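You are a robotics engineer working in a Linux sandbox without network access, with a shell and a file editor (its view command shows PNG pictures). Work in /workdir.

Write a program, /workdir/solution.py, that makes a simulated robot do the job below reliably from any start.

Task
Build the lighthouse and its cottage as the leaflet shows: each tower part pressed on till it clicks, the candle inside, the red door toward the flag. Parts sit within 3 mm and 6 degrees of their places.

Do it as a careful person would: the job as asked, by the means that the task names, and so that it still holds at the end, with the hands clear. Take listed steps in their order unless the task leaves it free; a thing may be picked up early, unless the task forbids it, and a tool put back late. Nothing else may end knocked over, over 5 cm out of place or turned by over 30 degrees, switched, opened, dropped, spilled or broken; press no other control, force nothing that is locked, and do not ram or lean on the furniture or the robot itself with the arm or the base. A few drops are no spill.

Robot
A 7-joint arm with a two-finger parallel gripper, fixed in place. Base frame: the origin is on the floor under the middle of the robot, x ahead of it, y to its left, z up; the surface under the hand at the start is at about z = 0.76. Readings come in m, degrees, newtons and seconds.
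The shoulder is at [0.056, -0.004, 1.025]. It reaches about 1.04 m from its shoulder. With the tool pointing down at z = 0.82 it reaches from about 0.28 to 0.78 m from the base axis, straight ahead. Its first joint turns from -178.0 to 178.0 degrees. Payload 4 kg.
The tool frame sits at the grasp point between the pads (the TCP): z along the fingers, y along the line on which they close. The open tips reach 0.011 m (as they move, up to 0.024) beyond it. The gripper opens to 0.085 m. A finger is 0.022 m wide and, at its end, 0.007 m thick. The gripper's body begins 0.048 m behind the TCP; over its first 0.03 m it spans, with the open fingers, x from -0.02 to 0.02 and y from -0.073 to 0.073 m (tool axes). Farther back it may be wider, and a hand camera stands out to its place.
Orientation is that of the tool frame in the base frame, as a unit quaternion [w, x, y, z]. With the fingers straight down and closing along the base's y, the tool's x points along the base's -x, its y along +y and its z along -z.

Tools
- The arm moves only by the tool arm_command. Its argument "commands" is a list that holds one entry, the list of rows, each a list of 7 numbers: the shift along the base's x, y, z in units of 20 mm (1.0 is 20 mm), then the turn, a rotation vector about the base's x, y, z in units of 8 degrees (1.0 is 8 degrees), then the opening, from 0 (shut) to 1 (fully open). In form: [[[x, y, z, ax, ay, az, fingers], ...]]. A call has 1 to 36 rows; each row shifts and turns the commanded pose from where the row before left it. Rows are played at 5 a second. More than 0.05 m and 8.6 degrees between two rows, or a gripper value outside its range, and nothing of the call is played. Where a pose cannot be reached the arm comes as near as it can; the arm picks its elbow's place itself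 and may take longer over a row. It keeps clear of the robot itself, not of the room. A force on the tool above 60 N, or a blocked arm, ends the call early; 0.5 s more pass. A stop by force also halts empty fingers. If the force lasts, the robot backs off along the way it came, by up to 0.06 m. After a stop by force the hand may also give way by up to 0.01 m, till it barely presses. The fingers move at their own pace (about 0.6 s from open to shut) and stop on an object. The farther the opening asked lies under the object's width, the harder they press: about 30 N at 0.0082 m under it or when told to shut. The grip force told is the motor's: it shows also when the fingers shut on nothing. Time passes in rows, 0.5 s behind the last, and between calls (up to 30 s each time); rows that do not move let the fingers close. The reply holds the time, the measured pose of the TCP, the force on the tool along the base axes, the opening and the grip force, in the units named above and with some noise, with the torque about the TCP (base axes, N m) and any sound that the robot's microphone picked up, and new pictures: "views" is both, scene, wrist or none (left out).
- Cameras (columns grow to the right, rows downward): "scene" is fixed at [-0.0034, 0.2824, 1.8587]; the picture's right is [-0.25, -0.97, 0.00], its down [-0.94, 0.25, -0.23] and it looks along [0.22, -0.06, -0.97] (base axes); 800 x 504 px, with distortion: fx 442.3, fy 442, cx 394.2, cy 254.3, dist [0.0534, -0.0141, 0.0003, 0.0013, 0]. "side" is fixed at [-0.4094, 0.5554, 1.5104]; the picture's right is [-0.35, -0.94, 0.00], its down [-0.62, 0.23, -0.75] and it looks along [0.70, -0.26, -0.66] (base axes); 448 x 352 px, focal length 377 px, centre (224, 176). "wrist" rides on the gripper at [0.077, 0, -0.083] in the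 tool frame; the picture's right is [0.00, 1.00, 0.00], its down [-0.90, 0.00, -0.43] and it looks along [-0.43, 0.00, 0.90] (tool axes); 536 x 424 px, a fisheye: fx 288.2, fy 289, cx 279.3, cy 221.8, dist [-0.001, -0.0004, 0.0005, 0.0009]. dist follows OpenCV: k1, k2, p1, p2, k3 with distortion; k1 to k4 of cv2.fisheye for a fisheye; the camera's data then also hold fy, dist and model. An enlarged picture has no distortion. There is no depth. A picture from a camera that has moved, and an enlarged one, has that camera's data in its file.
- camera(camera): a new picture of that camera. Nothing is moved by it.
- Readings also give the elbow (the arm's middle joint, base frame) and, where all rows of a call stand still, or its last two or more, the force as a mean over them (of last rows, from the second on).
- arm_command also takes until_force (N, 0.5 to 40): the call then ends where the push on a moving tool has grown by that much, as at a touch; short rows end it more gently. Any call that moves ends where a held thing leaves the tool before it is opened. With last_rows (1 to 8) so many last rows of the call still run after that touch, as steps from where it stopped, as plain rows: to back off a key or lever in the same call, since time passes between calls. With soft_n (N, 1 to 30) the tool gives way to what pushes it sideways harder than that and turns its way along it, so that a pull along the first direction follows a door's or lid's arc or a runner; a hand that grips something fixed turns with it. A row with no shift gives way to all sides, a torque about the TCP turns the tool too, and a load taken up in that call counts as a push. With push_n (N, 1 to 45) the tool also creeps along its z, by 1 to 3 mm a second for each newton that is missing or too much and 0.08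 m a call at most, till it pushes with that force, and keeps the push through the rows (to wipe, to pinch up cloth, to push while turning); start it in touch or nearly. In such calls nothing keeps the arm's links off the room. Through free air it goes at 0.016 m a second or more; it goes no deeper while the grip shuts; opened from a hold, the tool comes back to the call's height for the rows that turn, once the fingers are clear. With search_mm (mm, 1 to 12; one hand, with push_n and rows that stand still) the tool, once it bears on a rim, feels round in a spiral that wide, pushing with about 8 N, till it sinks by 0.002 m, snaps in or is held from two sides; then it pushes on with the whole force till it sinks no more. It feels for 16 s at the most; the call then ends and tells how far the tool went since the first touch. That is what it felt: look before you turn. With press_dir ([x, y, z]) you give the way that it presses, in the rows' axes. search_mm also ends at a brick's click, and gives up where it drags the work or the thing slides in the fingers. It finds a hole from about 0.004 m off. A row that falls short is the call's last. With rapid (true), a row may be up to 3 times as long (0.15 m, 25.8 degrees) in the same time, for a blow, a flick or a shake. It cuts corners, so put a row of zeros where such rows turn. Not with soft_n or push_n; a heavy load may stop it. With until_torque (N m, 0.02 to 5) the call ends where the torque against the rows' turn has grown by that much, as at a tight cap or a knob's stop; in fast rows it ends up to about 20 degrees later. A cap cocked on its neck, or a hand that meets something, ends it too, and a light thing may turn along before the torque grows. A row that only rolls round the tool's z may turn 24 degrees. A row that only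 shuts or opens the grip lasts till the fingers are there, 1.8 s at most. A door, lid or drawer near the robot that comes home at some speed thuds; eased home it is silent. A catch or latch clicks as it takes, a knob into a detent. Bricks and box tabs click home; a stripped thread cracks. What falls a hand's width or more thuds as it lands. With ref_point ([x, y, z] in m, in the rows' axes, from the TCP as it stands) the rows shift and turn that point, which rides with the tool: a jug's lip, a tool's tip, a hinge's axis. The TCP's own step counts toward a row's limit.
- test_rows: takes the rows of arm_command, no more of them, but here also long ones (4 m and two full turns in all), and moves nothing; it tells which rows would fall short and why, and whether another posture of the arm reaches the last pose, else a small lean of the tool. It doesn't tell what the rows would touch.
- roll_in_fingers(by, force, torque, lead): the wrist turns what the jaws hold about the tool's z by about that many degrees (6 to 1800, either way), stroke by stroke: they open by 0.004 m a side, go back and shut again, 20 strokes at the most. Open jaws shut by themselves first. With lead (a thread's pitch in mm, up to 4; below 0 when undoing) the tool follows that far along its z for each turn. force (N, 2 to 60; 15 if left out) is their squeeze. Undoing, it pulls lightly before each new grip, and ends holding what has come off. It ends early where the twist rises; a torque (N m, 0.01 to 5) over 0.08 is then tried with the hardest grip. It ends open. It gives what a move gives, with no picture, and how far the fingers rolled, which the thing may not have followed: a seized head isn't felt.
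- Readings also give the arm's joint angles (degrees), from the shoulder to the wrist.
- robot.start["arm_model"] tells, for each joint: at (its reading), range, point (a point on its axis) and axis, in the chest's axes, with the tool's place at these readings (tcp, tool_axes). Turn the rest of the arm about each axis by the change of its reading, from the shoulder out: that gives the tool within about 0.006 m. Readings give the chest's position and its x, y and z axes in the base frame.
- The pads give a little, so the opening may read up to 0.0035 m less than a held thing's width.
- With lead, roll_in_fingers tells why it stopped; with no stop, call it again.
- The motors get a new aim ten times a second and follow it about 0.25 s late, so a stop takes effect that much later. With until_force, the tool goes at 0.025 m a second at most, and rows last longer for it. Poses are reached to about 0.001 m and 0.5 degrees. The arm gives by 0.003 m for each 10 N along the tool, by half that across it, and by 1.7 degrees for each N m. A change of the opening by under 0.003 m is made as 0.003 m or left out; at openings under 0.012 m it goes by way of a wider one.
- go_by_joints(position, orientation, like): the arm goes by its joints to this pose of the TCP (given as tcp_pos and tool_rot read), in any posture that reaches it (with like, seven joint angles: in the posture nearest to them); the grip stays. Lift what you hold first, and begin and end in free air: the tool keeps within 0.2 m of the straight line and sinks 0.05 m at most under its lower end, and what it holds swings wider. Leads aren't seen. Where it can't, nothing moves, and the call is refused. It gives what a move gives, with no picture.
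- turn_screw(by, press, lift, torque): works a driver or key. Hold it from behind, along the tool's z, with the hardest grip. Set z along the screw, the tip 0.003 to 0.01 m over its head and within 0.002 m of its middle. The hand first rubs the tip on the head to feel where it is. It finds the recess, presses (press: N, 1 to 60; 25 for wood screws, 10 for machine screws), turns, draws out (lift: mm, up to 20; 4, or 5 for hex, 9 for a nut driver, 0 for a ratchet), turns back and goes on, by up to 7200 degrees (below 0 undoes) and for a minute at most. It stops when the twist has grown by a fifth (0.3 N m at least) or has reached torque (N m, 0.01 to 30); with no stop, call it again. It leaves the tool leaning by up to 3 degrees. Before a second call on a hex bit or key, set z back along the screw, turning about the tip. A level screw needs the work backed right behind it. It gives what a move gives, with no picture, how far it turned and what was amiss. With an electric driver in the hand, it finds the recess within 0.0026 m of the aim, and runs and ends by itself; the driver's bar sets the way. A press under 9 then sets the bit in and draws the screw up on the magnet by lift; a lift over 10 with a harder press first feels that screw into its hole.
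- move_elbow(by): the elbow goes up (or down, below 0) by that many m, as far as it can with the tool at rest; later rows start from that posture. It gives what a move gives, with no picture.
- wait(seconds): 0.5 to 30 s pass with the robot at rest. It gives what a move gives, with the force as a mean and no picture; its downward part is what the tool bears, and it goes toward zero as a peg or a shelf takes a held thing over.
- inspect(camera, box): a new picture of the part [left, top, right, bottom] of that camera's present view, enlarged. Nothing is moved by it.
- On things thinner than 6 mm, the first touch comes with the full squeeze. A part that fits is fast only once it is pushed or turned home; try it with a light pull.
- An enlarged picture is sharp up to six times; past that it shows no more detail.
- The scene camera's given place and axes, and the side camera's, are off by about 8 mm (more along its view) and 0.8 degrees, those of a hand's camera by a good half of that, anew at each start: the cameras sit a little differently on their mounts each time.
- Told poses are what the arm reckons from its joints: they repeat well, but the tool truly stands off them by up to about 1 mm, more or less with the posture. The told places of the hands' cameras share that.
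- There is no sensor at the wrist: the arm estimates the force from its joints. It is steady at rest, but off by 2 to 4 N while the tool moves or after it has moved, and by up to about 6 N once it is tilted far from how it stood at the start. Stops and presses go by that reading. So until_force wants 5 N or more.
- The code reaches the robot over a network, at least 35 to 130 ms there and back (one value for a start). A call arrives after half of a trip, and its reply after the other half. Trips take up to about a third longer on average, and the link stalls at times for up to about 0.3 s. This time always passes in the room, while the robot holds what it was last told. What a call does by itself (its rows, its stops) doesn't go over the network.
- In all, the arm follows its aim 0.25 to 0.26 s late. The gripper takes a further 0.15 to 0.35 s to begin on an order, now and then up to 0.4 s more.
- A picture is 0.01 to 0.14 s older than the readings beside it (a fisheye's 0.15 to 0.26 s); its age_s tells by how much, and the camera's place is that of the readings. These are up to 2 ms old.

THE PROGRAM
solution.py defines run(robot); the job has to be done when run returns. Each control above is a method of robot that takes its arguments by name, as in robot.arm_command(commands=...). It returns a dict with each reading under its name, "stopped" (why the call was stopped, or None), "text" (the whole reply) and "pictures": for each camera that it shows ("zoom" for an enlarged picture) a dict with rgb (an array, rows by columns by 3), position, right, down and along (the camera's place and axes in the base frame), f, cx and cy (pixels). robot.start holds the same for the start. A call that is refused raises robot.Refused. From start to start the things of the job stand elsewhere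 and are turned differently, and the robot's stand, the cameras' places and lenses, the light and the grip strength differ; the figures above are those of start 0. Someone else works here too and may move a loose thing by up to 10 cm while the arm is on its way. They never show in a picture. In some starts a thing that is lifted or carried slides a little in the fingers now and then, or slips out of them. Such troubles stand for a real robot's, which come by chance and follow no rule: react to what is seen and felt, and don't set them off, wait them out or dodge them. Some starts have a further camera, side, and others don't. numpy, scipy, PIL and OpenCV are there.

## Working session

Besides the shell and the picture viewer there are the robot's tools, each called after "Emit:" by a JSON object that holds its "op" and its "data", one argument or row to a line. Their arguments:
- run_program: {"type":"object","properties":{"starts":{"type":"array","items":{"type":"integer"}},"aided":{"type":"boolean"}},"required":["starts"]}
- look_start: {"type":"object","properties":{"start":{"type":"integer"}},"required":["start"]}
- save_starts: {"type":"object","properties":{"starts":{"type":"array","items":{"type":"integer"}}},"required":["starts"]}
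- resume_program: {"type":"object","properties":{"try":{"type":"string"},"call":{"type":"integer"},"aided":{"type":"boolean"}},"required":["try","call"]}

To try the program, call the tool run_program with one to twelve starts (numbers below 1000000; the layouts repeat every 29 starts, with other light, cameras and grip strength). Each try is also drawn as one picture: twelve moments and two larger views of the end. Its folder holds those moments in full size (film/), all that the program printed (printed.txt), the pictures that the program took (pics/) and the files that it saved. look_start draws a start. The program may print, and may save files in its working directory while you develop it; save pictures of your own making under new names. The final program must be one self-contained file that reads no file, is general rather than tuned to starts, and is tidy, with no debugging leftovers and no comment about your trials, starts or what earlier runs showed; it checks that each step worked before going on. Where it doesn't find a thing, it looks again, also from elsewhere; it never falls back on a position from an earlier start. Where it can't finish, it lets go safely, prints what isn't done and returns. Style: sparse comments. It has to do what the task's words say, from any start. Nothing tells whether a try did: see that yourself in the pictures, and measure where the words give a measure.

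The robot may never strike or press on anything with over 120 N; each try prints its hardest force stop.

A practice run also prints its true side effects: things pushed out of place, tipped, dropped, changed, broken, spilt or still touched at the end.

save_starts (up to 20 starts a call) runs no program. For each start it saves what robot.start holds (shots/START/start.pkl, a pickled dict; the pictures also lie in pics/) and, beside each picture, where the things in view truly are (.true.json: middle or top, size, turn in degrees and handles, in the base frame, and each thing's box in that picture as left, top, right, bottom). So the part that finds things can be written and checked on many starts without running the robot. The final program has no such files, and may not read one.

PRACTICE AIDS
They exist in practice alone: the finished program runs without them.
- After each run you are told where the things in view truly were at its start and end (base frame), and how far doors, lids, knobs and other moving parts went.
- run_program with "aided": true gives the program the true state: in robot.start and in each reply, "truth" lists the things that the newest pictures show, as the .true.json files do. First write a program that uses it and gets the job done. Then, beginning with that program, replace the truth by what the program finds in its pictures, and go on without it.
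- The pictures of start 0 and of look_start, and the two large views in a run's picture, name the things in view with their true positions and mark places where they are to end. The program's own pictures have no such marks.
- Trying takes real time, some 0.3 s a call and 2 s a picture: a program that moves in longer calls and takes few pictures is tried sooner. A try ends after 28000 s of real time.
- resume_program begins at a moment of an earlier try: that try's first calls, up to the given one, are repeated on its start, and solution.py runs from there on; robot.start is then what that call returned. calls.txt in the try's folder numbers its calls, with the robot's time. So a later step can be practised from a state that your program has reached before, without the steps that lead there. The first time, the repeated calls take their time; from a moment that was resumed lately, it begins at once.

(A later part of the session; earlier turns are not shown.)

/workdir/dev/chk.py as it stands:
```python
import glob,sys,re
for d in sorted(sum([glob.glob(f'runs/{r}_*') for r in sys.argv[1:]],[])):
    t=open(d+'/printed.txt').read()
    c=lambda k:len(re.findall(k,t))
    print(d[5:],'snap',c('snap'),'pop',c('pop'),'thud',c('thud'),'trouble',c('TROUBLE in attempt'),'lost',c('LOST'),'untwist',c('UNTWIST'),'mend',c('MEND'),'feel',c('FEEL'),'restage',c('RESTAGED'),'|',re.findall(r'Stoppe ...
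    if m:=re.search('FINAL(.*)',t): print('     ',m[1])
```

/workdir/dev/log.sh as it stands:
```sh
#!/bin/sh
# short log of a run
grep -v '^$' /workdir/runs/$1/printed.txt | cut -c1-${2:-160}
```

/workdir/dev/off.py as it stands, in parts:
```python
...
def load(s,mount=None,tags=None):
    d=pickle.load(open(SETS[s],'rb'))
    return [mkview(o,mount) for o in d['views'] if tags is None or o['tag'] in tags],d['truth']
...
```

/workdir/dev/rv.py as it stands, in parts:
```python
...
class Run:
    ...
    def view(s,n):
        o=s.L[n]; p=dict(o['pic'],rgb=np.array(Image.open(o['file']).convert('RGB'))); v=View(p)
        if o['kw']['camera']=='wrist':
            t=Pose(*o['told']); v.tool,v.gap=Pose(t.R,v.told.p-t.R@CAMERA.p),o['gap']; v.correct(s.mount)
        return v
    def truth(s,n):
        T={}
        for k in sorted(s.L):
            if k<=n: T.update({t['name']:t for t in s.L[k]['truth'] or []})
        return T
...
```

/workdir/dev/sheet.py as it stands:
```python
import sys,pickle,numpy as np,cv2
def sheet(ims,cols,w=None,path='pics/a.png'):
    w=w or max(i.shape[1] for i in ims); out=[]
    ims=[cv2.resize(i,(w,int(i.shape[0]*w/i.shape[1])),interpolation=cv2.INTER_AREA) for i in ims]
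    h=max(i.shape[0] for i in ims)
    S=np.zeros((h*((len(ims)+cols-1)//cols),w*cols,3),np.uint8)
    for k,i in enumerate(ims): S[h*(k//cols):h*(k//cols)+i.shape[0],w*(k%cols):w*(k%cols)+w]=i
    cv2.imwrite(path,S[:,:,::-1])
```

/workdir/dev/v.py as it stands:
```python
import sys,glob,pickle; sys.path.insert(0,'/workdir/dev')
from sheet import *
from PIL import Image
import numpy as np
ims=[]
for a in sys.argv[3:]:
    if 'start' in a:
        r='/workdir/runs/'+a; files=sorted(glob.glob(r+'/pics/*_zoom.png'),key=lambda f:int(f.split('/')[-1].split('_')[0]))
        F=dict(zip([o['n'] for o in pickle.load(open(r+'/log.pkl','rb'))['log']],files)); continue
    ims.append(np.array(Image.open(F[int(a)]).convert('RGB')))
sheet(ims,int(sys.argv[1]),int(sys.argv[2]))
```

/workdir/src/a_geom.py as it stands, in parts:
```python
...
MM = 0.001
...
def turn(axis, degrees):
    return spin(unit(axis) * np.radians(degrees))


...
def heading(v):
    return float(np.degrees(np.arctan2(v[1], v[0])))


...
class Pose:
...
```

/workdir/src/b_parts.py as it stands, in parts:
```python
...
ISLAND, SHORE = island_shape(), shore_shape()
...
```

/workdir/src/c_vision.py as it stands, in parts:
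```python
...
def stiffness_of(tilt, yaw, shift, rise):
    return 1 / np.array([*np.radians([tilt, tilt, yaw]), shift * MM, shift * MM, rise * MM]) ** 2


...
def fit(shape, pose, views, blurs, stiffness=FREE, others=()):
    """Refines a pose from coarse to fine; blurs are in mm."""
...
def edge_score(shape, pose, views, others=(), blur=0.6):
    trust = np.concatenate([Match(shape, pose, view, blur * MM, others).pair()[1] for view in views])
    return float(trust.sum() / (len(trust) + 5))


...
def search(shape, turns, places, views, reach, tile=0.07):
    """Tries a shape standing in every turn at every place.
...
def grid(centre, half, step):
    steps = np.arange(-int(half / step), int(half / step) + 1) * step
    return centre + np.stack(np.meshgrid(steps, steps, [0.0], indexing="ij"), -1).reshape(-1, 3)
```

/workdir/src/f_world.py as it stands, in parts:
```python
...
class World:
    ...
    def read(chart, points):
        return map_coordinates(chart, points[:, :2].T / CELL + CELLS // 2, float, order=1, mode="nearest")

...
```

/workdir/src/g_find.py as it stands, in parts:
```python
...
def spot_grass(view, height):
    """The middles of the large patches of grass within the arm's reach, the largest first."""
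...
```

Emit:
{"op": "run_program", "data": {
  "starts": [606,725,728,731,734,735,736,738,739,741,744,750],
  "aided": true
}}

```text
start 606: the program ran to its end; ended at 982 s after 651 calls; force stops 0; side effects: none; picture: runs/041_start606/film.png
truly, at the start (base frame, m): rocky island middle [0.471, 0.424, 0.78], turned -139.0 degrees; battery candle middle [0.811, 0.142, 0.785], turned 23.0 degrees; white cottage middle [0.718, 0.222, 0.787], turned -138.0 degrees; blue cottage roof middle [0.758, 0.104, 0.782], turned 54.0 degrees; yellow flag pole middle [0.64, 0.319, 0.77], turned -142.0 degrees; large white storey middle [0.348, 0.602, 0.788], turned 47.0 degrees; large red storey middle [0.149, 0.636, 0.788], turned -87.0 degrees; small white storey middle [0.194, 0.779, 0.787], turned 50.0 degrees; small red storey middle [0.263, 0.54, 0.788], turned 4.0 degrees; blue gallery middle [0.278, 0.662, 0.781], turned -47.0 degrees; clear lantern middle [0.81, 0.217, 0.788], turned -150.0 degrees; red dome middle [0.644, 0.145, 0.788], turned -78.0 degrees; cottage board middle [0.718, 0.211, 0.775], turned -51.0 degrees
truly, at the end (base frame, m): rocky island middle [0.471, 0.424, 0.78], turned -139.0 degrees; battery candle middle [0.516, 0.447, 0.957], turned 33.0 degrees; white cottage middle [0.438, 0.388, 0.808], turned -139.0 degrees; blue cottage roof middle [0.439, 0.389, 0.833], turned -140.0 degrees; yellow flag pole middle [0.414, 0.441, 0.822], turned -140.0 degrees; large white storey middle [0.516, 0.447, 0.814], turned 41.0 degrees; large red storey middle [0.516, 0.447, 0.846], turned -121.0 degrees; small white storey middle [0.516, 0.447, 0.878], turned -49.0 degrees; small red storey middle [0.516,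 0.447, 0.91], turned -13.0 degrees; blue gallery middle [0.516, 0.447, 0.935], turned 81.0 degrees; clear lantern middle [0.516, 0.447, 0.96], turned -139.0 degrees; red dome middle [0.516, 0.447, 0.99], turned -52.0 degrees; cottage board middle [0.718, 0.211, 0.775], turned -51.0 degrees; tower board middle [0.278, 0.662, 0.764], turned -47.0 degrees; lighthouse leaflet middle [0.7, 0.601, 0.893], turned -45.0 degrees

start 725: the program ran to its end; ended at 928 s after 620 calls; force stops 0; side effects: none; picture: runs/041_start725/film.png
truly, at the start (base frame, m): rocky island middle [0.407, 0.308, 0.78], turned -50.0 degrees; battery candle middle [0.672, 0.184, 0.785], turned 149.0 degrees; white cottage middle [0.725, 0.123, 0.787], turned 138.0 degrees; blue cottage roof middle [0.629, -0.065, 0.782], turned 73.0 degrees; yellow flag pole middle [0.625, 0.124, 0.773], turned -46.0 degrees; large white storey middle [0.283, 0.545, 0.788], turned -46.0 degrees; large red storey middle [0.043, 0.581, 0.788], turned 36.0 degrees; small white storey middle [0.118, 0.691, 0.786], turned 85.0 degrees; small red storey middle [0.144, 0.446, 0.788], turned 69.0 degrees; blue gallery middle [0.188, 0.557, 0.781], turned -46.0 degrees; clear lantern middle [0.584, 0.168, 0.788], turned -144.0 degrees; red dome middle [0.571, 0.047, 0.788], turned 141.0 degrees; cottage board middle [0.635, 0.092, 0.775], turned -45.0 degrees; lighthouse leaflet middle [0.594, 0.495, 0.893], turned -45.0 degrees
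truly, at the end (base frame, m): rocky island middle [0.407, 0.308, 0.78], turned -50.0 degrees; battery candle middle [0.385, 0.352, 0.957], turned 175.0 degrees; white cottage middle [0.444, 0.274, 0.808], turned -50.0 degrees; blue cottage roof middle [0.444, 0.274, 0.833], turned 130.0 degrees; yellow flag pole middle [0.39, 0.251, 0.822], turned -49.0 degrees; large white storey middle [0.385, 0.352, 0.814], turned -49.0 degrees; large red storey middle [0.385, 0.352, 0.846], turned -13.0 degrees; small white storey middle [0.385, 0.352, 0.878], turned 40.0 degrees; small red storey middle [0.385, 0.352, 0.91], turned 34.0 degrees; blue gallery middle [0.385, 0.352, 0.935], turned -80.0 degrees; clear lantern middle [0.385, 0.352, 0.96], turned -119.0 degrees; red dome middle [0.385, 0.352, 0.99], turned -179.0 degrees; cottage board middle [0.635, 0.092, 0.775], turned -45.0 degrees; lighthouse leaflet middle [0.594, 0.495, 0.893], turned -45.0 degrees; tower board middle [0.188, 0.557, 0.764], turned -46.0 degrees

start 728: the program ran to its end; ended at 851 s after 563 calls; force stops 0; side effects: none; picture: runs/041_start728/film.png
truly, at the start (base frame, m): rocky island middle [0.484, 0.365, 0.78], turned 48.0 degrees; battery candle middle [0.72, 0.292, 0.785], turned -4.0 degrees; white cottage middle [0.75, 0.169, 0.787], turned -10.0 degrees; blue cottage roof middle [0.716, 0.009, 0.782], turned 163.0 degrees; yellow flag pole middle [0.84, 0.027, 0.764], turned 174.0 degrees; large white storey middle [0.34, 0.561, 0.788], turned -102.0 degrees; large red storey middle [0.185, 0.524, 0.788], turned -112.0 degrees; small white storey middle [0.365, 0.46, 0.786], turned -131.0 degrees; small red storey middle [0.113, 0.57, 0.786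], turned 151.0 degrees; blue gallery middle [0.266, 0.643, 0.781], turned -13.0 degrees; clear lantern middle [0.534, 0.147, 0.784], turned -12.0 degrees; red dome middle [0.662, 0.248, 0.788], turned 56.0 degrees; cottage board middle [0.726, 0.14, 0.775], turned -45.0 degrees
truly, at the end (base frame, m): rocky island middle [0.484, 0.365, 0.78], turned 48.0 degrees; battery candle middle [0.443, 0.337, 0.957], turned 14.0 degrees; white cottage middle [0.513, 0.406, 0.808], turned 49.0 degrees; blue cottage roof middle [0.513, 0.406, 0.833], turned 49.0 degrees; yellow flag pole middle [0.543, 0.357, 0.822], turned 50.0 degrees; large white storey middle [0.443, 0.337, 0.814], turned -131.0 degrees; large red storey middle [0.443, 0.337, 0.846], turned -153.0 degrees; small white storey middle [0.443, 0.337, 0.878], turned 139.0 degrees; small red storey middle [0.443, 0.337, 0.91], turned 126.0 degrees; blue gallery middle [0.443, 0.337, 0.935], turned -38.0 degrees; clear lantern middle [0.443, 0.337, 0.96], turned 7.0 degrees; red dome middle [0.443, 0.337, 0.99], turned 74.0 degrees; lighthouse leaflet middle [0.7, 0.53, 0.893], turned -45.0 degrees; cottage board middle [0.726, 0.14, 0.775], turned -45.0 degrees; tower board middle [0.285, 0.594, 0.764], turned -41.0 degrees

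start 731: the program ran to its end; ended at 894 s after 603 calls; force stops 0; side effects: none; picture: runs/041_start731/film.png
truly, at the start (base frame, m): rocky island middle [0.415, 0.415, 0.78], turned -44.0 degrees; battery candle middle [0.475, 0.174, 0.785], turned 132.0 degrees; white cottage middle [0.624, 0.203, 0.787], turned -83.0 degrees; blue cottage roof middle [0.679, 0.101, 0.782], turned 118.0 degrees; yellow flag pole middle [0.698, 0.242, 0.773], turned 38.0 degrees; large white storey middle [0.296, 0.565, 0.788], turned 107.0 degrees; large red storey middle [0.068, 0.554, 0.787], turned -73.0 degrees; small white storey middle [0.207, 0.669, 0.788], turned -5.0 degrees; small red storey middle [0.001, 0.63, 0.786], turned -9.0 degrees; blue gallery middle [0.075, 0.677, 0.781], turned -38.0 degrees; clear lantern middle [0.534, 0.264, 0.785], turned 33.0 degrees; red dome middle [0.52, 0.123, 0.788], turned -162.0 degrees; tower board middle [0.177, 0.627, 0.764], turned -47.0 degrees
truly, at the end (base frame, m): rocky island middle [0.415, 0.415, 0.78], turned -44.0 degrees; battery candle middle [0.389, 0.458, 0.957], turned 162.0 degrees; white cottage middle [0.454, 0.385, 0.808], turned -44.0 degrees; blue cottage roof middle [0.454, 0.386, 0.833], turned 136.0 degrees; yellow flag pole middle [0.403, 0.356, 0.822], turned -45.0 degrees; large white storey middle [0.389, 0.457, 0.814], turned 136.0 degrees; large red storey middle [0.389, 0.457, 0.846], turned -70.0 degrees; small white storey middle [0.389, 0.457, 0.878], turned -43.0 degrees; small red storey middle [0.389, 0.457, 0.91], turned 9.0 degrees; blue gallery middle [0.389, 0.457, 0.935], turned -51.0 degrees; clear lantern middle [0.389, 0.457, 0.96],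 turned 124.0 degrees; red dome middle [0.389, 0.457, 0.99], turned -131.0 degrees; lighthouse leaflet middle [0.594, 0.566, 0.893], turned -45.0 degrees; cottage board middle [0.633, 0.159, 0.775], turned -47.0 degrees; tower board middle [0.177, 0.627, 0.764], turned -47.0 degrees

start 734: the program ran to its end; ended at 932 s after 624 calls; force stops 0; side effects: none; picture: runs/041_start734/film.png
truly, at the start (base frame, m): rocky island middle [0.505, 0.349, 0.78], turned 140.0 degrees; battery candle middle [0.606, 0.103, 0.785], turned -120.0 degrees; white cottage middle [0.769, 0.139, 0.787], turned 78.0 degrees; blue cottage roof middle [0.788, 0.013, 0.782], turned 170.0 degrees; yellow flag pole middle [0.891, 0.105, 0.764], turned 119.0 degrees; large white storey middle [0.414, 0.517, 0.787], turned -70.0 degrees; large red storey middle [0.129, 0.614, 0.788], turned 63.0 degrees; small white storey middle [0.233, 0.673, 0.788], turned -92.0 degrees; small red storey middle [0.163, 0.545, 0.788], turned -127.0 degrees; blue gallery middle [0.309, 0.579, 0.781], turned -170.0 degrees; clear lantern middle [0.72, 0.252, 0.788], turned -127.0 degrees; red dome middle [0.673, 0.093, 0.788], turned -45.0 degrees
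truly, at the end (base frame, m): rocky island middle [0.505, 0.349, 0.78], turned 140.0 degrees; battery candle middle [0.534, 0.309, 0.957], turned -98.0 degrees; white cottage middle [0.464, 0.376, 0.808], turned 140.0 degrees; blue cottage roof middle [0.464, 0.375, 0.833], turned 140.0 degrees; yellow flag pole middle [0.513, 0.408, 0.822], turned 138.0 degrees; large white storey middle [0.534, 0.308, 0.814], turned -130.0 degrees; large red storey middle [0.534, 0.308, 0.846], turned 23.0 degrees; small white storey middle [0.534, 0.308, 0.878], turned -130.0 degrees; small red storey middle [0.534, 0.308, 0.91], turned -167.0 degrees; blue gallery middle [0.534, 0.308, 0.935], turned 165.0 degrees; clear lantern middle [0.534, 0.308, 0.96], turned -105.0 degrees; red dome middle [0.534, 0.308, 0.99], turned 5.0 degrees; lighthouse leaflet middle [0.7, 0.53, 0.893], turned -45.0 degrees; tower board middle [0.281, 0.585, 0.764], turned -45.0 degrees; cottage board middle [0.725, 0.139, 0.775], turned -45.0 degrees

start 735: the program ran to its end; ended at 1001 s after 682 calls; force stops 0; side effects: none; picture: runs/041_start735/film.png
truly, at the start (base frame, m): rocky island middle [0.526, 0.442, 0.78], turned -43.0 degrees; battery candle middle [0.74, 0.036, 0.785], turned 54.0 degrees; white cottage middle [0.781, 0.302, 0.787], turned 88.0 degrees; blue cottage roof middle [0.708, 0.21, 0.782], turned 87.0 degrees; yellow flag pole middle [0.86, 0.128, 0.766], turned -82.0 degrees; large white storey middle [0.382, 0.605, 0.788], turned 119.0 degrees; large red storey middle [0.347, 0.527, 0.785], turned -38.0 degrees; small white storey middle [0.227, 0.792, 0.788], turned 158.0 degrees; small red storey middle [0.292, 0.579, 0.788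], turned -46.0 degrees; blue gallery middle [0.193, 0.639, 0.781], turned 160.0 degrees; clear lantern middle [0.644, 0.274, 0.788], turned 95.0 degrees; red dome middle [0.634, 0.116, 0.785], turned 6.0 degrees
truly, at the end (base frame, m): rocky island middle [0.526, 0.442, 0.78], turned -44.0 degrees; battery candle middle [0.499, 0.484, 0.957], turned 107.0 degrees; white cottage middle [0.565, 0.413, 0.808], turned -44.0 degrees; blue cottage roof middle [0.565, 0.413, 0.833], turned 136.0 degrees; yellow flag pole middle [0.515, 0.383, 0.822], turned -43.0 degrees; large white storey middle [0.499, 0.484, 0.814], turned 138.0 degrees; large red storey middle [0.499, 0.484, 0.846], turned -125.0 degrees; small white storey middle [0.499, 0.484, 0.878], turned 137.0 degrees; small red storey middle [0.499, 0.484, 0.91], turned -29.0 degrees; blue gallery middle [0.499, 0.484, 0.935], turned 130.0 degrees; clear lantern middle [0.499, 0.484, 0.96], turned 112.0 degrees; red dome middle [0.499, 0.484, 0.99], turned -77.0 degrees; lighthouse leaflet middle [0.7, 0.601, 0.893], turned -45.0 degrees; cottage board middle [0.726, 0.21, 0.775], turned -45.0 degrees; tower board middle [0.282, 0.674, 0.764], turned -46.0 degrees

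start 736: the program ran to its end; ended at 979 s after 655 calls; force stops 0; side effects: none; picture: runs/041_start736/film.png
truly, at the start (base frame, m): rocky island middle [0.45, 0.385, 0.78], turned -103.0 degrees; battery candle middle [0.713, 0.015, 0.785], turned 92.0 degrees; white cottage middle [0.544, 0.184, 0.787], turned -98.0 degrees; blue cottage roof middle [0.743, 0.121, 0.782], turned 135.0 degrees; yellow flag pole middle [0.662, 0.21, 0.773], turned -83.0 degrees; large white storey middle [0.33, 0.548, 0.788], turned -148.0 degrees; large red storey middle [0.152, 0.663, 0.788], turned 103.0 degrees; small white storey middle [0.184, 0.58, 0.788], turned -53.0 degrees; small red storey middle [0.213, 0.484, 0.788], turned 103.0 degrees; blue gallery middle [0.245, 0.62, 0.781], turned -45.0 degrees; clear lantern middle [0.632, 0.319, 0.786], turned 143.0 degrees; red dome middle [0.754, 0.231, 0.788], turned 157.0 degrees; tower board middle [0.245, 0.62, 0.764], turned -45.0 degrees
truly, at the end (base frame, m): rocky island middle [0.45, 0.385, 0.78], turned -103.0 degrees; battery candle middle [0.472, 0.429, 0.957], turned 131.0 degrees; white cottage middle [0.445, 0.336, 0.808], turned -103.0 degrees; blue cottage roof middle [0.445, 0.336, 0.833], turned 77.0 degrees; yellow flag pole middle [0.394, 0.365, 0.822], turned -103.0 degrees; large white storey middle [0.473, 0.429, 0.814], turned 167.0 degrees; large red storey middle [0.473, 0.429, 0.846], turned 75.0 degrees; small white storey middle [0.473, 0.429, 0.878], turned -104.0 degrees; small red storey middle [0.473, 0.429, 0.91], turned 89.0 degrees; blue gallery middle [0.473, 0.429, 0.935], turned -73.0 degrees; clear lantern middle [0.473, 0.429, 0.96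], turned -125.0 degrees; red dome middle [0.473, 0.429, 0.99], turned -170.0 degrees; cottage board middle [0.691, 0.175, 0.775], turned -45.0 degrees; lighthouse leaflet middle [0.664, 0.565, 0.893], turned -45.0 degrees; tower board middle [0.245, 0.62, 0.764], turned -45.0 degrees

start 738: the program ran to its end; ended at 910 s after 591 calls; force stops 0; side effects: none; picture: runs/041_start738/film.png
truly, at the start (base frame, m): rocky island middle [0.4, 0.367, 0.78], turned 148.0 degrees; battery candle middle [0.639, 0.091, 0.785], turned 40.0 degrees; white cottage middle [0.624, 0.316, 0.787], turned -12.0 degrees; blue cottage roof middle [0.673, 0.038, 0.782], turned -126.0 degrees; yellow flag pole middle [0.58, 0.082, 0.773], turned 83.0 degrees; large white storey middle [0.188, 0.43, 0.784], turned 27.0 degrees; large red storey middle [0.022, 0.593, 0.787], turned -44.0 degrees; small white storey middle [0.139, 0.73, 0.788], turned 57.0 degrees; small red storey middle [0.109, 0.55, 0.788], turned -126.0 degrees; blue gallery middle [0.175, 0.62, 0.781], turned -45.0 degrees; clear lantern middle [0.527, 0.243, 0.788], turned -44.0 degrees; red dome middle [0.6, 0.168, 0.788], turned 69.0 degrees; tower board middle [0.175, 0.62, 0.764], turned -45.0 degrees; lighthouse leaflet middle [0.594, 0.565, 0.893], turned -45.0 degrees
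truly, at the end (base frame, m): rocky island middle [0.401, 0.37, 0.78], turned 147.0 degrees; battery candle middle [0.434, 0.333, 0.957], turned 67.0 degrees; white cottage middle [0.357, 0.391, 0.808], turned 147.0 degrees; blue cottage roof middle [0.357, 0.39, 0.833], turned -33.0 degrees; yellow flag pole middle [0.401, 0.43, 0.822], turned 146.0 degrees; large white storey middle [0.435, 0.333, 0.814], turned -33.0 degrees; large red storey middle [0.435, 0.333, 0.846], turned -57.0 degrees; small white storey middle [0.435, 0.333, 0.878], turned 57.0 degrees; small red storey middle [0.435, 0.333, 0.91], turned -159.0 degrees; blue gallery middle [0.435, 0.333, 0.935], turned -78.0 degrees; clear lantern middle [0.435, 0.333, 0.96], turned -33.0 degrees; red dome middle [0.435, 0.333, 0.99], turned 95.0 degrees; lighthouse leaflet middle [0.594, 0.565, 0.893], turned -45.0 degrees; cottage board middle [0.62, 0.175, 0.775], turned -45.0 degrees; tower board middle [0.175, 0.62, 0.764], turned -45.0 degrees

start 739: the program ran to its end; ended at 1192 s after 783 calls; force stops 0; side effects: none; picture: runs/041_start739/film.png
truly, at the start (base frame, m): rocky island middle [0.321, 0.409, 0.78], turned 122.0 degrees; battery candle middle [0.429, 0.259, 0.78], turned 51.0 degrees; white cottage middle [0.669, 0.262, 0.787], turned -67.0 degrees; blue cottage roof middle [0.61, 0.056, 0.782], turned -36.0 degrees; yellow flag pole middle [0.699, 0.192, 0.773], turned -82.0 degrees; large white storey middle [0.222, 0.62, 0.788], turned -53.0 degrees; large red storey middle [0.026, 0.612, 0.788], turned -1.0 degrees; small white storey middle [0.128, 0.751, 0.788], turned -45.0 degrees; small red storey middle [0.093, 0.52, 0.787],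 turned -1.0 degrees; blue gallery middle [0.139, 0.656, 0.781], turned -45.0 degrees; clear lantern middle [0.466, 0.201, 0.788], turned -21.0 degrees; red dome middle [0.536, 0.164, 0.788], turned -147.0 degrees; tower board middle [0.139, 0.656, 0.764], turned -45.0 degrees
truly, at the end (base frame, m): rocky island middle [0.321, 0.41, 0.78], turned 122.0 degrees; battery candle middle [0.337, 0.363, 0.957], turned 151.0 degrees; white cottage middle [0.29, 0.448, 0.808], turned 122.0 degrees; blue cottage roof middle [0.29, 0.448, 0.833], turned -58.0 degrees; yellow flag pole middle [0.347, 0.464, 0.822], turned 120.0 degrees; large white storey middle [0.337, 0.363, 0.813], turned -60.0 degrees; large red storey middle [0.337, 0.363, 0.846], turned -39.0 degrees; small white storey middle [0.337, 0.363, 0.878], turned -56.0 degrees; small red storey middle [0.337, 0.363, 0.91], turned -2.0 degrees; blue gallery middle [0.337, 0.363, 0.935], turned -69.0 degrees; clear lantern middle [0.337, 0.363, 0.959], turned 2.0 degrees; red dome middle [0.337, 0.363, 0.99], turned -144.0 degrees; tower board middle [0.139, 0.656, 0.764], turned -45.0 degrees; lighthouse leaflet middle [0.558, 0.601, 0.893], turned -45.0 degrees; cottage board middle [0.59, 0.194, 0.775], turned -52.0 degrees

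start 741: the program ran to its end; ended at 979 s after 649 calls; force stops 0; side effects: none; picture: runs/041_start741/film.png
truly, at the start (base frame, m): rocky island middle [0.367, 0.469, 0.78], turned -49.0 degrees; battery candle middle [0.614, 0.246, 0.785], turned 17.0 degrees; white cottage middle [0.502, 0.225, 0.787], turned -140.0 degrees; blue cottage roof middle [0.484, 0.315, 0.78], turned 35.0 degrees; yellow flag pole middle [0.787, 0.231, 0.764], turned 134.0 degrees; large white storey middle [0.271, 0.658, 0.788], turned -50.0 degrees; large red storey middle [0.012, 0.705, 0.785], turned -68.0 degrees; small white storey middle [0.098, 0.603, 0.786], turned -155.0 degrees; small red storey middle [0.212, 0.59, 0.788], turned 96.0 degrees; blue gallery middle [0.185, 0.7, 0.781], turned -46.0 degrees; clear lantern middle [0.7, 0.123, 0.786], turned 145.0 degrees; red dome middle [0.59, 0.177, 0.788], turned -73.0 degrees; tower board middle [0.185, 0.7, 0.764], turned -46.0 degrees
truly, at the end (base frame, m): rocky island middle [0.367, 0.469, 0.78], turned -49.0 degrees; battery candle middle [0.344, 0.513, 0.957], turned 64.0 degrees; white cottage middle [0.404, 0.436, 0.808], turned -49.0 degrees; blue cottage roof middle [0.404, 0.437, 0.833], turned 131.0 degrees; yellow flag pole middle [0.351, 0.412, 0.822], turned -48.0 degrees; large white storey middle [0.344, 0.514, 0.813], turned -49.0 degrees; large red storey middle [0.344, 0.514, 0.846], turned -27.0 degrees; small white storey middle [0.344, 0.514, 0.878], turned -140.0 degrees; small red storey middle [0.344, 0.514, 0.91], turned 78.0 degrees; blue gallery middle [0.344, 0.514, 0.935], turned -65.0 degrees; clear lantern middle [0.344, 0.514, 0.959], turned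 -111.0 degrees; red dome middle [0.344, 0.514, 0.99], turned -31.0 degrees; cottage board middle [0.62, 0.246, 0.775], turned -45.0 degrees; lighthouse leaflet middle [0.594, 0.636, 0.893], turned -45.0 degrees; tower board middle [0.185, 0.7, 0.764], turned -46.0 degrees

start 744: the program ran to its end; ended at 954 s after 625 calls; force stops 0; side effects: none; picture: runs/041_start744/film.png
truly, at the start (base frame, m): rocky island middle [0.398, 0.391, 0.78], turned -46.0 degrees; battery candle middle [0.441, 0.236, 0.772], turned -136.0 degrees; white cottage middle [0.591, 0.27, 0.787], turned -54.0 degrees; blue cottage roof middle [0.69, 0.041, 0.78], turned 11.0 degrees; yellow flag pole middle [0.607, 0.07, 0.773], turned 5.0 degrees; large white storey middle [0.208, 0.58, 0.788], turned 51.0 degrees; large red storey middle [0.189, 0.466, 0.788], turned 97.0 degrees; small white storey middle [0.077, 0.724, 0.786], turned -121.0 degrees; small red storey middle [0.097, 0.515, 0.788], turned 109.0 degrees; blue gallery middle [0.076, 0.612, 0.781], turned -139.0 degrees; clear lantern middle [0.561, -0.024, 0.785], turned 137.0 degrees; red dome middle [0.475, 0.109, 0.788], turned -45.0 degrees; cottage board middle [0.581, 0.139, 0.775], turned -44.0 degrees
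truly, at the end (base frame, m): rocky island middle [0.398, 0.391, 0.78], turned -46.0 degrees; battery candle middle [0.374, 0.434, 0.957], turned 70.0 degrees; white cottage middle [0.436, 0.36, 0.808], turned -45.0 degrees; blue cottage roof middle [0.436, 0.36, 0.833], turned 135.0 degrees; yellow flag pole middle [0.385, 0.333, 0.822], turned -45.0 degrees; large white storey middle [0.374, 0.434, 0.814], turned 43.0 degrees; large red storey middle [0.374, 0.434, 0.846], turned 65.0 degrees; small white storey middle [0.374, 0.434, 0.878], turned -137.0 degrees; small red storey middle [0.374, 0.434, 0.91], turned 78.0 degrees; blue gallery middle [0.374, 0.434, 0.935], turned 175.0 degrees; clear lantern middle [0.374, 0.434, 0.96], turned 144.0 degrees; red dome middle [0.374, 0.434, 0.99], turned -16.0 degrees; lighthouse leaflet middle [0.558, 0.53, 0.893], turned -45.0 degrees; cottage board middle [0.581, 0.139, 0.775], turned -44.0 degrees; tower board middle [0.146, 0.587, 0.764], turned -47.0 degrees

start 750: the program ran to its end; ended at 879 s after 276 calls; force stops 0; side effects: none; picture: runs/041_start750/film.png
truly, at the start (base frame, m): rocky island middle [0.365, 0.413, 0.78], turned -138.0 degrees; battery candle middle [0.518, 0.373, 0.772], turned 43.0 degrees; white cottage middle [0.625, 0.302, 0.787], turned 145.0 degrees; blue cottage roof middle [0.63, 0.112, 0.782], turned 16.0 degrees; yellow flag pole middle [0.703, 0.151, 0.77], turned 54.0 degrees; large white storey middle [0.206, 0.605, 0.788], turned 121.0 degrees; large red storey middle [-0.006, 0.706, 0.786], turned 40.0 degrees; small white storey middle [0.126, 0.743, 0.788], turned -44.0 degrees; small red storey middle [0.109, 0.546, 0.788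], turned 119.0 degrees; blue gallery middle [0.139, 0.647, 0.781], turned -44.0 degrees; clear lantern middle [0.446, 0.279, 0.786], turned 32.0 degrees; red dome middle [0.473, 0.167, 0.788], turned -102.0 degrees; cottage board middle [0.585, 0.212, 0.775], turned -46.0 degrees
truly, at the end (base frame, m): rocky island middle [0.365, 0.413, 0.78], turned -138.0 degrees; battery candle middle [0.518, 0.373, 0.772], turned 43.0 degrees; white cottage middle [0.314, 0.451, 0.808], turned 175.0 degrees; blue cottage roof middle [0.63, 0.112, 0.782], turned 16.0 degrees; yellow flag pole middle [0.355, 0.515, 0.782], turned 27.0 degrees; large white storey middle [0.206, 0.605, 0.788], turned 121.0 degrees; large red storey middle [-0.006, 0.706, 0.786], turned 40.0 degrees; small white storey middle [0.126, 0.743, 0.788], turned -44.0 degrees; small red storey middle [0.109, 0.546, 0.788], turned 119.0 degrees; blue gallery middle [0.139, 0.647, 0.781], turned -44.0 degrees; clear lantern middle [0.446, 0.279, 0.786], turned 32.0 degrees; red dome middle [0.473, 0.167, 0.788], turned -102.0 degrees; side plate middle [0.863, -0.113, 0.77], turned -45.0 degrees; wrapped lifebuoy biscuit middle [0.941, 0.183, 0.831], turned -74.0 degrees; cottage board middle [0.585, 0.212, 0.775], turned -46.0 degrees; wrapped lifebuoy biscuit middle [0.942, 0.184, 0.813], turned -77.0 degrees
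```

```bash
cd /workdir; python3 dev/chk.py 041 | cut -c1-200; dev/log.sh 041_start750 200 | head -120
```

```text
041_start606 snap 7 pop 0 thud 1 trouble 1 lost 1 untwist 2 mend 0 feel 0 restage 1 | []
       cot 1/-0/0/0 fla 1/-1/0/-1 roo 2/0/0/-1 lws 1/0/0/0 lrs 1/0/0/0 sws 1/0/0/0 srs 1/0/0/0 gal 1/1/0/0 can 1/0/0/0 lan 1/1/0/0 dom 1/-0/0/0
041_start725 snap 7 pop 0 thud 0 trouble 0 lost 0 untwist 4 mend 0 feel 0 restage 1 | []
       cot 2/-0/0/0 fla 1/-1/0/1 roo 2/0/0/0 lws 2/0/0/1 lrs 2/0/0/0 sws 2/0/0/0 srs 2/0/0/0 gal 2/1/0/0 can 2/0/0/0 lan 2/1/0/0 dom 2/-0/0/0
041_start728 snap 7 pop 0 thud 0 trouble 0 lost 0 untwist 2 mend 0 feel 1 restage 1 | []
       cot 2/-0/0/1 fla 2/-1/0/2 roo 2/0/0/1 lws 2/0/0/1 lrs 2/0/0/0 sws 2/0/0/1 srs 2/0/0/0 gal 2/1/0/0 can 2/0/0/0 lan 2/1/0/0 dom 2/-0/0/0
041_start731 snap 7 pop 0 thud 0 trouble 1 lost 0 untwist 3 mend 0 feel 0 restage 0 | []
       cot 2/-0/0/0 fla 1/-1/0/-1 roo 1/0/0/0 lws 2/0/0/0 lrs 2/0/0/0 sws 2/0/0/1 srs 2/0/0/0 gal 2/1/0/0 can 1/0/0/0 lan 2/1/0/0 dom 2/-0/0/0
041_start734 snap 7 pop 0 thud 0 trouble 1 lost 1 untwist 4 mend 0 feel 1 restage 1 | []
       cot 1/-0/0/0 fla 1/-1/0/-2 roo 0/0/0/0 lws 1/0/0/0 lrs 1/0/0/0 sws 1/0/0/0 srs 1/0/0/0 gal 1/1/0/0 can 2/0/0/0 lan 1/1/0/0 dom 1/-0/0/0
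041_start735 snap 7 pop 0 thud 0 trouble 3 lost 2 untwist 1 mend 0 feel 0 restage 2 | []
       cot 1/-0/0/0 fla 2/-1/0/1 roo 1/0/0/0 lws 1/0/0/2 lrs 1/0/0/0 sws 1/0/0/1 srs 1/0/0/0 gal 1/1/0/0 can 1/0/0/0 lan 1/1/0/0 dom 1/-0/0/0
041_start736 snap 9 pop 2 thud 0 trouble 0 lost 0 untwist 1 mend 1 feel 2 restage 0 | []
       cot 1/-0/0/0 fla 1/-1/0/0 roo 1/0/0/0 lws 1/0/0/0 lrs 1/0/0/0 sws 1/0/0/-1 srs 1/0/0/0 gal 1/1/0/0 can 2/0/0/0 lan 1/1/0/0 dom 1/-0/0/0
041_start738 snap 7 pop 0 thud 0 trouble 0 lost 0 untwist 4 mend 0 feel 1 restage 1 | []
       cot 1/-0/0/0 fla 1/-1/0/-1 roo 1/0/0/0 lws 1/0/0/0 lrs 1/0/0/0 sws 1/0/0/0 srs 1/0/0/0 gal 1/1/0/0 can 2/0/0/0 lan 1/1/0/0 dom 1/-0/0/0
041_start739 snap 8 pop 1 thud 0 trouble 2 lost 1 untwist 4 mend 2 feel 3 restage 1 | []
       cot 1/-0/0/0 fla 1/-1/0/-2 roo 1/0/0/0 lws 2/-1/0/-2 lrs 2/0/0/0 sws 2/0/0/2 srs 2/0/0/0 gal 2/1/0/0 can 2/0/0/0 lan 2/-0/0/0 dom 2/-0/0/0
041_start741 snap 7 pop 0 thud 0 trouble 0 lost 0 untwist 3 mend 0 feel 0 restage 1 | []
       cot 1/-0/0/0 fla 1/-1/0/1 roo 1/0/0/0 lws 1/-1/0/0 lrs 1/0/0/0 sws 1/0/0/-1 srs 1/0/0/0 gal 1/1/0/0 can 2/0/0/0 lan 1/-0/0/0 dom 1/-0/0/0
041_start744 snap 8 pop 1 thud 0 trouble 0 lost 0 untwist 7 mend 0 feel 3 restage 1 | []
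       cot 1/-0/0/1 fla 1/-1/0/1 roo 1/0/0/1 lws 2/0/0/-1 lrs 2/0/0/0 sws 2/0/0/-1 srs 2/0/0/0 gal 2/1/0/0 can 2/0/0/0 lan 2/1/0/0 dom 2/-0/0/0
041_start750 snap 0 pop 0 thud 0 trouble 2 lost 9 untwist 4 mend 0 feel 1 restage 1 | ['Stopped, the flag: it is nowhere in sight.', 'Not in place: the flag.', 'Not in place: the roof.', 'Not in place
       cot 78/-0/0/-47 fla 98/-41/63/165 roo 397/-51/0/-26 lws 265/-26/0/-11 lrs 496/-60/16/0 sws 418/-90/0/4 srs 320/-122/0/0 gal 343/-153/0/0 can 125/-184/91/0 lan 162/-173/23/0 dom 277/-202/0/0
   0    0 == cottage
  17   23 gauge True [-3.8 38.4  0.6] -46.0 mount [-0.1  0.3 -0.7] [-1.6 -6.2 -1.1]
  29   38 survey 48s boards 2 holder True missing ['candle']
  38   82  confirm cottage True d[  3.3 -38.4   0.7] tilt 0.6/0 yaw 146/145.0 0.60
  38   82  to_seat w40 pitch 0 tip [0. 0. 8.] | tilt 1 roll -60 op 58 c0.00 | tilt 0 roll -59 op 58 c0.00 | 0.63 0.1s
  46   93  reach d[  3.5 -38.5   0.5] tilt 0.2/0 yaw 146/145.0 tool err [ 0.4  0.1 -0.1] F [-0.7 -0.2  0.2] q [ 35.  59.  17.  58. -16.  66. -54.]
  47   94  took gap 39.9
  51  100  island True [-0.1  1.4  0.2] -45.7 0.44
  52  100  grasp change [ 0.2 -0.5  8.7] [ 0.1  0.  -0.4] 0.54 d[  3.5 -38.6  -0.3] tilt 0.2/1 yaw 176/176.0
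  55  103  grasp change [0.1 0.1 0. ] [-0.3 -1.1 -0.1] 0.57 d[  3.1 -38.5  -0.2] tilt 1.0/1 yaw 176/176.0
  56  104  lined up [-0.1  0.1 13.5] 0.3 F [-2.4  0.3  0.7]
  59  109    creep [ 0.2  0.8 -0.7] 0.3 F [-1.2  0.3  5. ]
  59  109  slid True [ 0.2  0.8 -0.7] F [-1.2  0.3  5. ]
  62  113 == cottage
  68  122   refit True [-0.9  0.4  0.8] -45.8
  71  126  confirm cottage True d[  3.  -39.4   1.1] tilt 0.3/0 yaw 176/176.0 0.58 seat [ 2.1 -0.3  0.3  0.2]
  71  126 == flag
  73  133  UNTWIST [56. 20. -1. 61.  0. 99. -6.]
  79  142  confirm flag True d[  3.4 -38.7  -0.5] tilt 89.8/90 yaw 55/54.0 0.48
  79  142  to_seat NONE 0.2s
  79  142  to_board w13 pitch 90 tip [ 1. -3. 28.] | tilt 6 roll -48 op 19 c1.21 | tilt 10 roll -82 op 31 c0.00 | 2.32 0.6s
  79  142  move w13 pitch 90 tip [ 1. -3. 28.] | tilt 6 roll -48 op 19 c1.21 | tilt 10 roll -82 op 31 c0.00 | 2.32
  86  153  reach d[  3.5 -38.9  -0.6] tilt 89.8/90 yaw 55/54.0 tool err [-0.  -0.2  0.5] F [ 0.   0.4 -0.5] q [ 21.  62.  13.  50.  -7.  74. -47.]
  87  155  took gap 12.4
  91  159  grasp change [-0.2 -0.7  1.2] [ 1.5 -0.5 -0.7] 0.61 d[  3.7 -37.7  -1.6] tilt 90.2/90 yaw 31/30.0
  97  168    creep [ 0.  -0.4  0.4] 0.4 F [-1.3 -0.3  3. ]
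 100  172  RESTAGED flag
 100  172 == flag
 106  182  confirm flag True d[  2.8 -38.5   0.4] tilt 89.7/90 yaw 30/30.0 0.55
 106  182  to_seat w13 pitch 45 tip [-0.  0. 32.] | tilt 45 roll 100 op 31 c0.12 | tilt 45 roll 84 op 31 c0.00 | 3.98 1.8s
 106  182  move w13 pitch 45 tip [-0.  0. 32.] | tilt 45 roll 100 op 31 c0.12 | tilt 45 roll 84 op 31 c0.00 | 3.98
 116  201  reach d[  2.9 -40.1  -0.7] tilt 87.7/90 yaw 29/30.0 tool err [ 0.4 -0.4  1.2] F [-0.7 -0.8  4.3] q [-12.  79. -55.  48.  15.  85.  98.]
 117  202  took gap 12.8
 121  209  island True [ 1.9 -0.3 -0.4] -46.6 0.61
 122  209  grasp change [-1.6 -0.2  0.3] [-0.1  1.3  0. ] 0.62 d[  3.3 -38.7  -0. ] tilt 1.4/2 yaw 41/39.0
 125  212  grasp change [-0.5 -0.2  0.2] [0.1 0.2 0.1] 0.65 d[  3.9 -38.2  -0.1] tilt 0.5/1 yaw 41/38.0
 131  218  lined up [-0.6 -0.  20.4] 0.4 F [ 1.5  1.8 -4.3]
 134  224    creep [-1.   0.6  7.9] 0.1 F [-2.2  0.8  8.3]
 141  233    eased [-4.8  2.2  5. ] F [ 1.5  2.9 -3. ]
 141  233    FEEL True 7 [-1.   0.6  7.9] [-4.8  2.2  5. ] F [ 1.5  2.9 -3. ]
 141  233  slid True [-4.8  2.2  5. ] F [ 1.5  2.9 -3. ]
 142  234    eased [-5.3  2.7  4.9] F [ 2.1  2.2 -3. ]
 144  237 == flag
 150  246  LOST flag
 150  246  confirm flag False NO POSE 
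 153  250  island True [ 1.6  0.1 -1.1] -46.9 0.67
 159  255  scan [349.4 501.9 769.6] ['flag', 'candle']
 161  290  UNTWIST [49. 20.  1. 61. -0. 99. -4.]
 167  295  scan [362.8 451.5 769.6] ['flag']
 173  333  LOST flag
 173  333  confirm flag False NO POSE 
 179  371  LOST flag
 179  371  confirm flag False NO POSE 
 185  409  scan [140.7 646.  769.6] ['flag']
 191  439  LOST flag
 191  439  confirm flag False NO POSE 
 197  471  scan [584.5 210.  769.6] ['flag']
 203  498  scan [-29.5 837.  769.6] ['flag']
 205  533  UNTWIST [88. 20. -1. 61.  0. 99. -8.]
 211  541  scan [755.1  66.1 769.6] ['flag']
 211  541 TROUBLE in attempt : it is nowhere in sight
 211  541 == flag
 214  570  island True [ 1.8 -0.2 -1.6] -46.9 0.67
 220  579  LOST flag
 220  579  confirm flag False NO POSE 
 226  587  LOST candle
 226  587  scan [318.  548.1 769.6] ['flag', 'candle']
 232  626  LOST flag
 232  626  confirm flag False NO POSE 
 238  662  scan [363.  451.2 769.6] ['flag']
 244  699  scan [140.7 646.  769.6] ['flag']
 250  731  scan [584.5 210.  769.6] ['flag']
 256  759  scan [-29.3 836.6 769.6] ['flag']
 258  794  UNTWIST [88. 20. -1. 61.  0. 99. -7.]
 264  802  LOST flag
 264  802  confirm flag False NO POSE 
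 270  840  LOST flag
 270  840  confirm flag False NO POSE 
 276  879  scan [755.4  65.7 769.6] ['flag']
 276  879 TROUBLE in attempt : it is nowhere in sight
Stopped, the flag: it is nowhere in sight.
Not in place: the flag.
Not in place: the roof.
Not in place: the large white storey.
Not in place: the large red storey.
Not in place: the small white storey.
Not in place: the small red storey.
Not in place: the gallery.
Not in place: the candle.
Not in place: the lantern.
Not in place: the dome.
1 of 11 parts are in place and 0 joints have clicked.
 276  879 END cpu 594 ['flag', 'roof', 'large white storey', 'large red storey', 'small white storey', 'small red storey', 'gallery', 'candle', 'lantern', 'dome']
 276  879 FINAL cot 78/-0/0/-47 fla 98/-41/63/165 roo 397/-51/0/-26 lws 265/-26/0/-11 lrs 496/-60/16/0 sws 418/-90/0/4 srs 320/-122/0/0 gal 343/-153/0/0 can 125/-184/91/0 lan 162/-173/23/0 dom 277/-20
```

```bash
cd /workdir; python3 - <<'E'
import pickle
L=pickle.load(open('runs/041_start750/log.pkl','rb'))['log']
print([(o['n'],o['who'][-3:-1]) for o in L if o['n']<30])
E
python3 dev/v.py 3 520 041_start750 4 5 8 11 14 17
```

```text
[(1, ['survey', 'find_island']), (4, ['find_island', 'look_wide']), (5, ['find_island', 'look']), (8, ['gauge', 'look']), (11, ['gauge', 'look']), (14, ['gauge', 'look']), (17, ['gauge', 'look']), (20, ['views_of', 'look']), (23, ['views_of', 'look']), (26, ['views_of', 'look']), (29, ['views_of', 'look'])]
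```

View /workdir/pics/a.png

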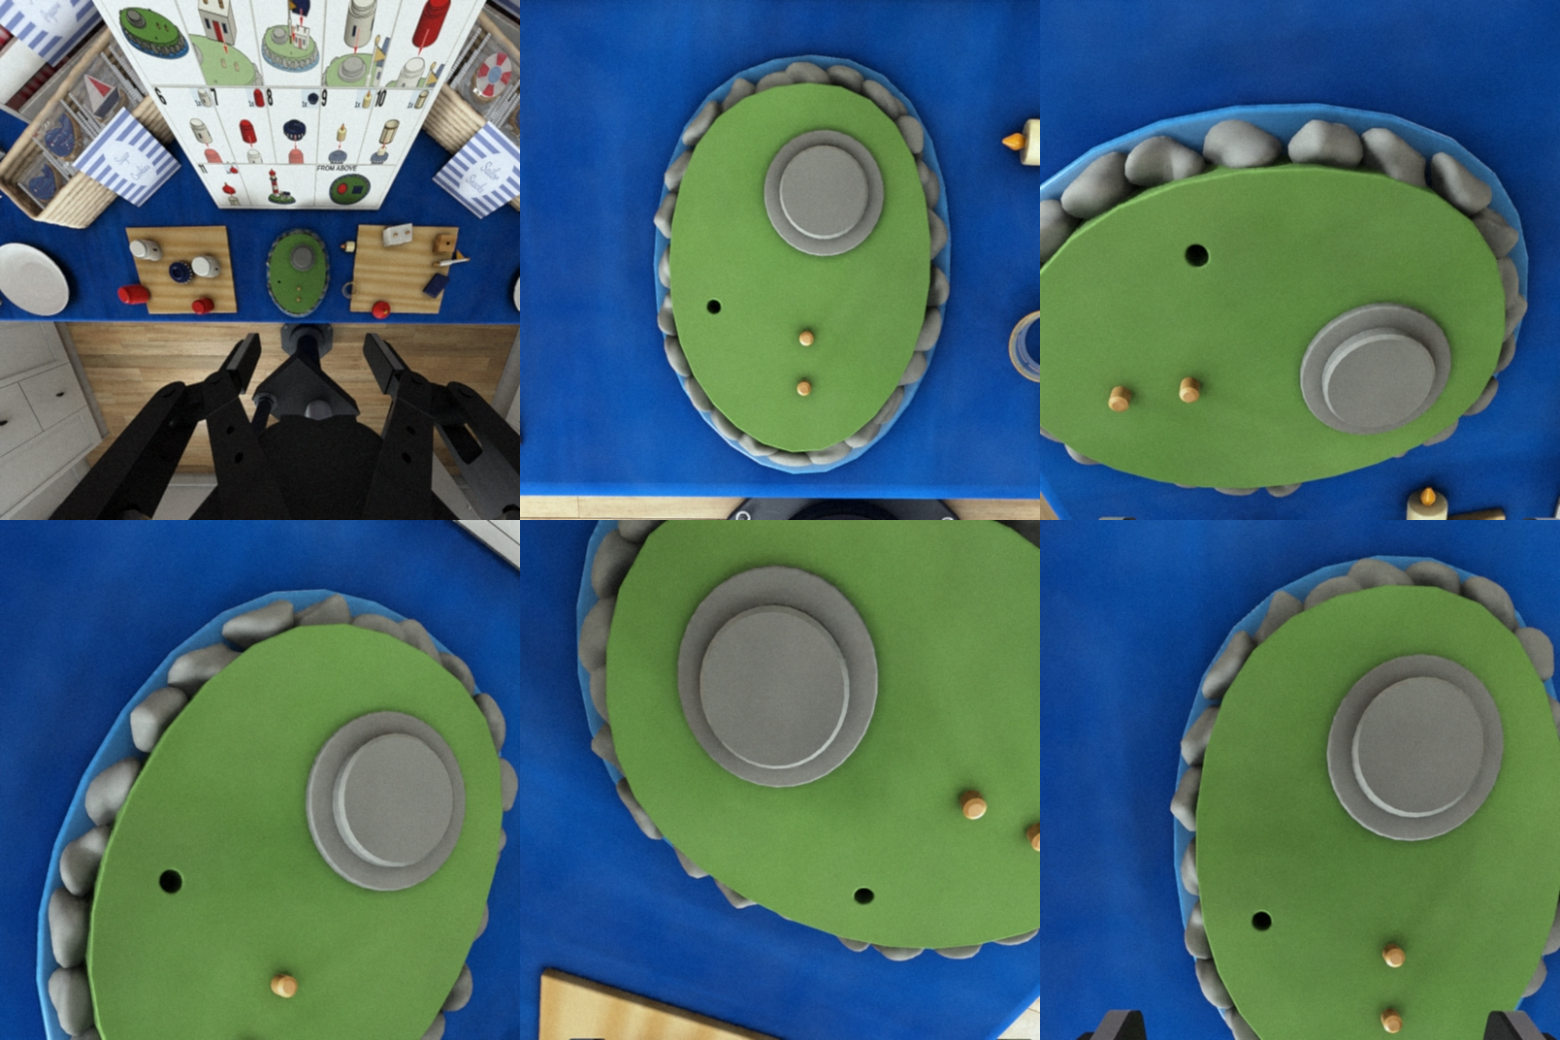

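```bash
cd /workdir; cat > /tmp/t.py <<'E'
exec(open('/workdir/dev/rv.py').read())
R=Run('041_start750'); R.mount=Pose(); T=R.truth(5)['rocky island']; print(T)
wide=R.view(4); view=R.view(5); sp=spot_grass(wide,.79); print(np.array(sp)*1e3)
spot=min(sp,key=lambda o:np.linalg.norm(o-[.365,.413,.79]))
shape=ISLAND
places = grid(spot + Z * shape.skin[:, 2].min(), .045, 3 * MM)
for sc,p in search(shape, [turn(Z, yaw) for yaw in range(0,360,5)], places, [view], 3 * MM, 1)[:12]:
    q=fit(shape, p, [view], (3, 2, 1.5, 1.5, 1, 1, 0.6), stiffness_of(0.5, 5, 5, 10))
    print('%.3f'%sc,(p.p-T['centre'])*1e3,'%.0f'%heading(p.R[:,0]),'->',(q.p-T['centre'])*1e3,'%.1f'%heading(q.R[:,0]),'%.2f'%edge_score(shape,q,[view],(),.5))
E
python3 /tmp/t.py
```

```text
{'name': 'rocky island', 'centre': [0.365, 0.413, 0.78], 'size': [0.255, 0.184, 0.041], 'yaw': -138.0, 'tilt': 0, 'foot_top_z': [0.76, 0.801]}
[[362.7 406.5 790. ]]
0.881 [-2.3 17.5 10. ] -165 -> [-3.4 14.9 10.5] -162.1 0.62
0.855 [-2.3 26.5 10. ] -175 -> [-2.7 26.9 10.6] -175.7 0.63
0.849 [ 0.7 35.5 10. ] 175 -> [-0.1 36.3 10.6] 173.4 0.63
0.847 [ 3.7 -6.5 10. ] -140 -> [ 2.3 -5.6 10.4] -138.2 0.76
0.846 [ 3.7 -6.5 10. ] -135 -> [ 2.3 -5.6 10.4] -138.1 0.76
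0.839 [-2.3 20.5 10. ] -170 -> [-2.7 26.8 10.6] -175.5 0.63
0.822 [  9.7 -15.5  10. ] -125 -> [  9.1 -15.5  10.6] -124.6 0.62
0.821 [ 36.7 -30.5  10. ] -90 -> [ 36.8 -31.9  10.5] -87.9 0.63
0.821 [ 27.7 -27.5  10. ] -100 -> [ 28.9 -29.5  10.4] -97.2 0.63
0.818 [ 39.7 -30.5  10. ] -85 -> [ 44.7 -33.   10.5] -79.0 0.63
0.817 [ 12.7 -18.5  10. ] -120 -> [ 12.1 -18.7  10.6] -119.7 0.62
0.811 [-2.3 29.5 10. ] 180 -> [-2.2 29.3 10.7] -178.5 0.63
```

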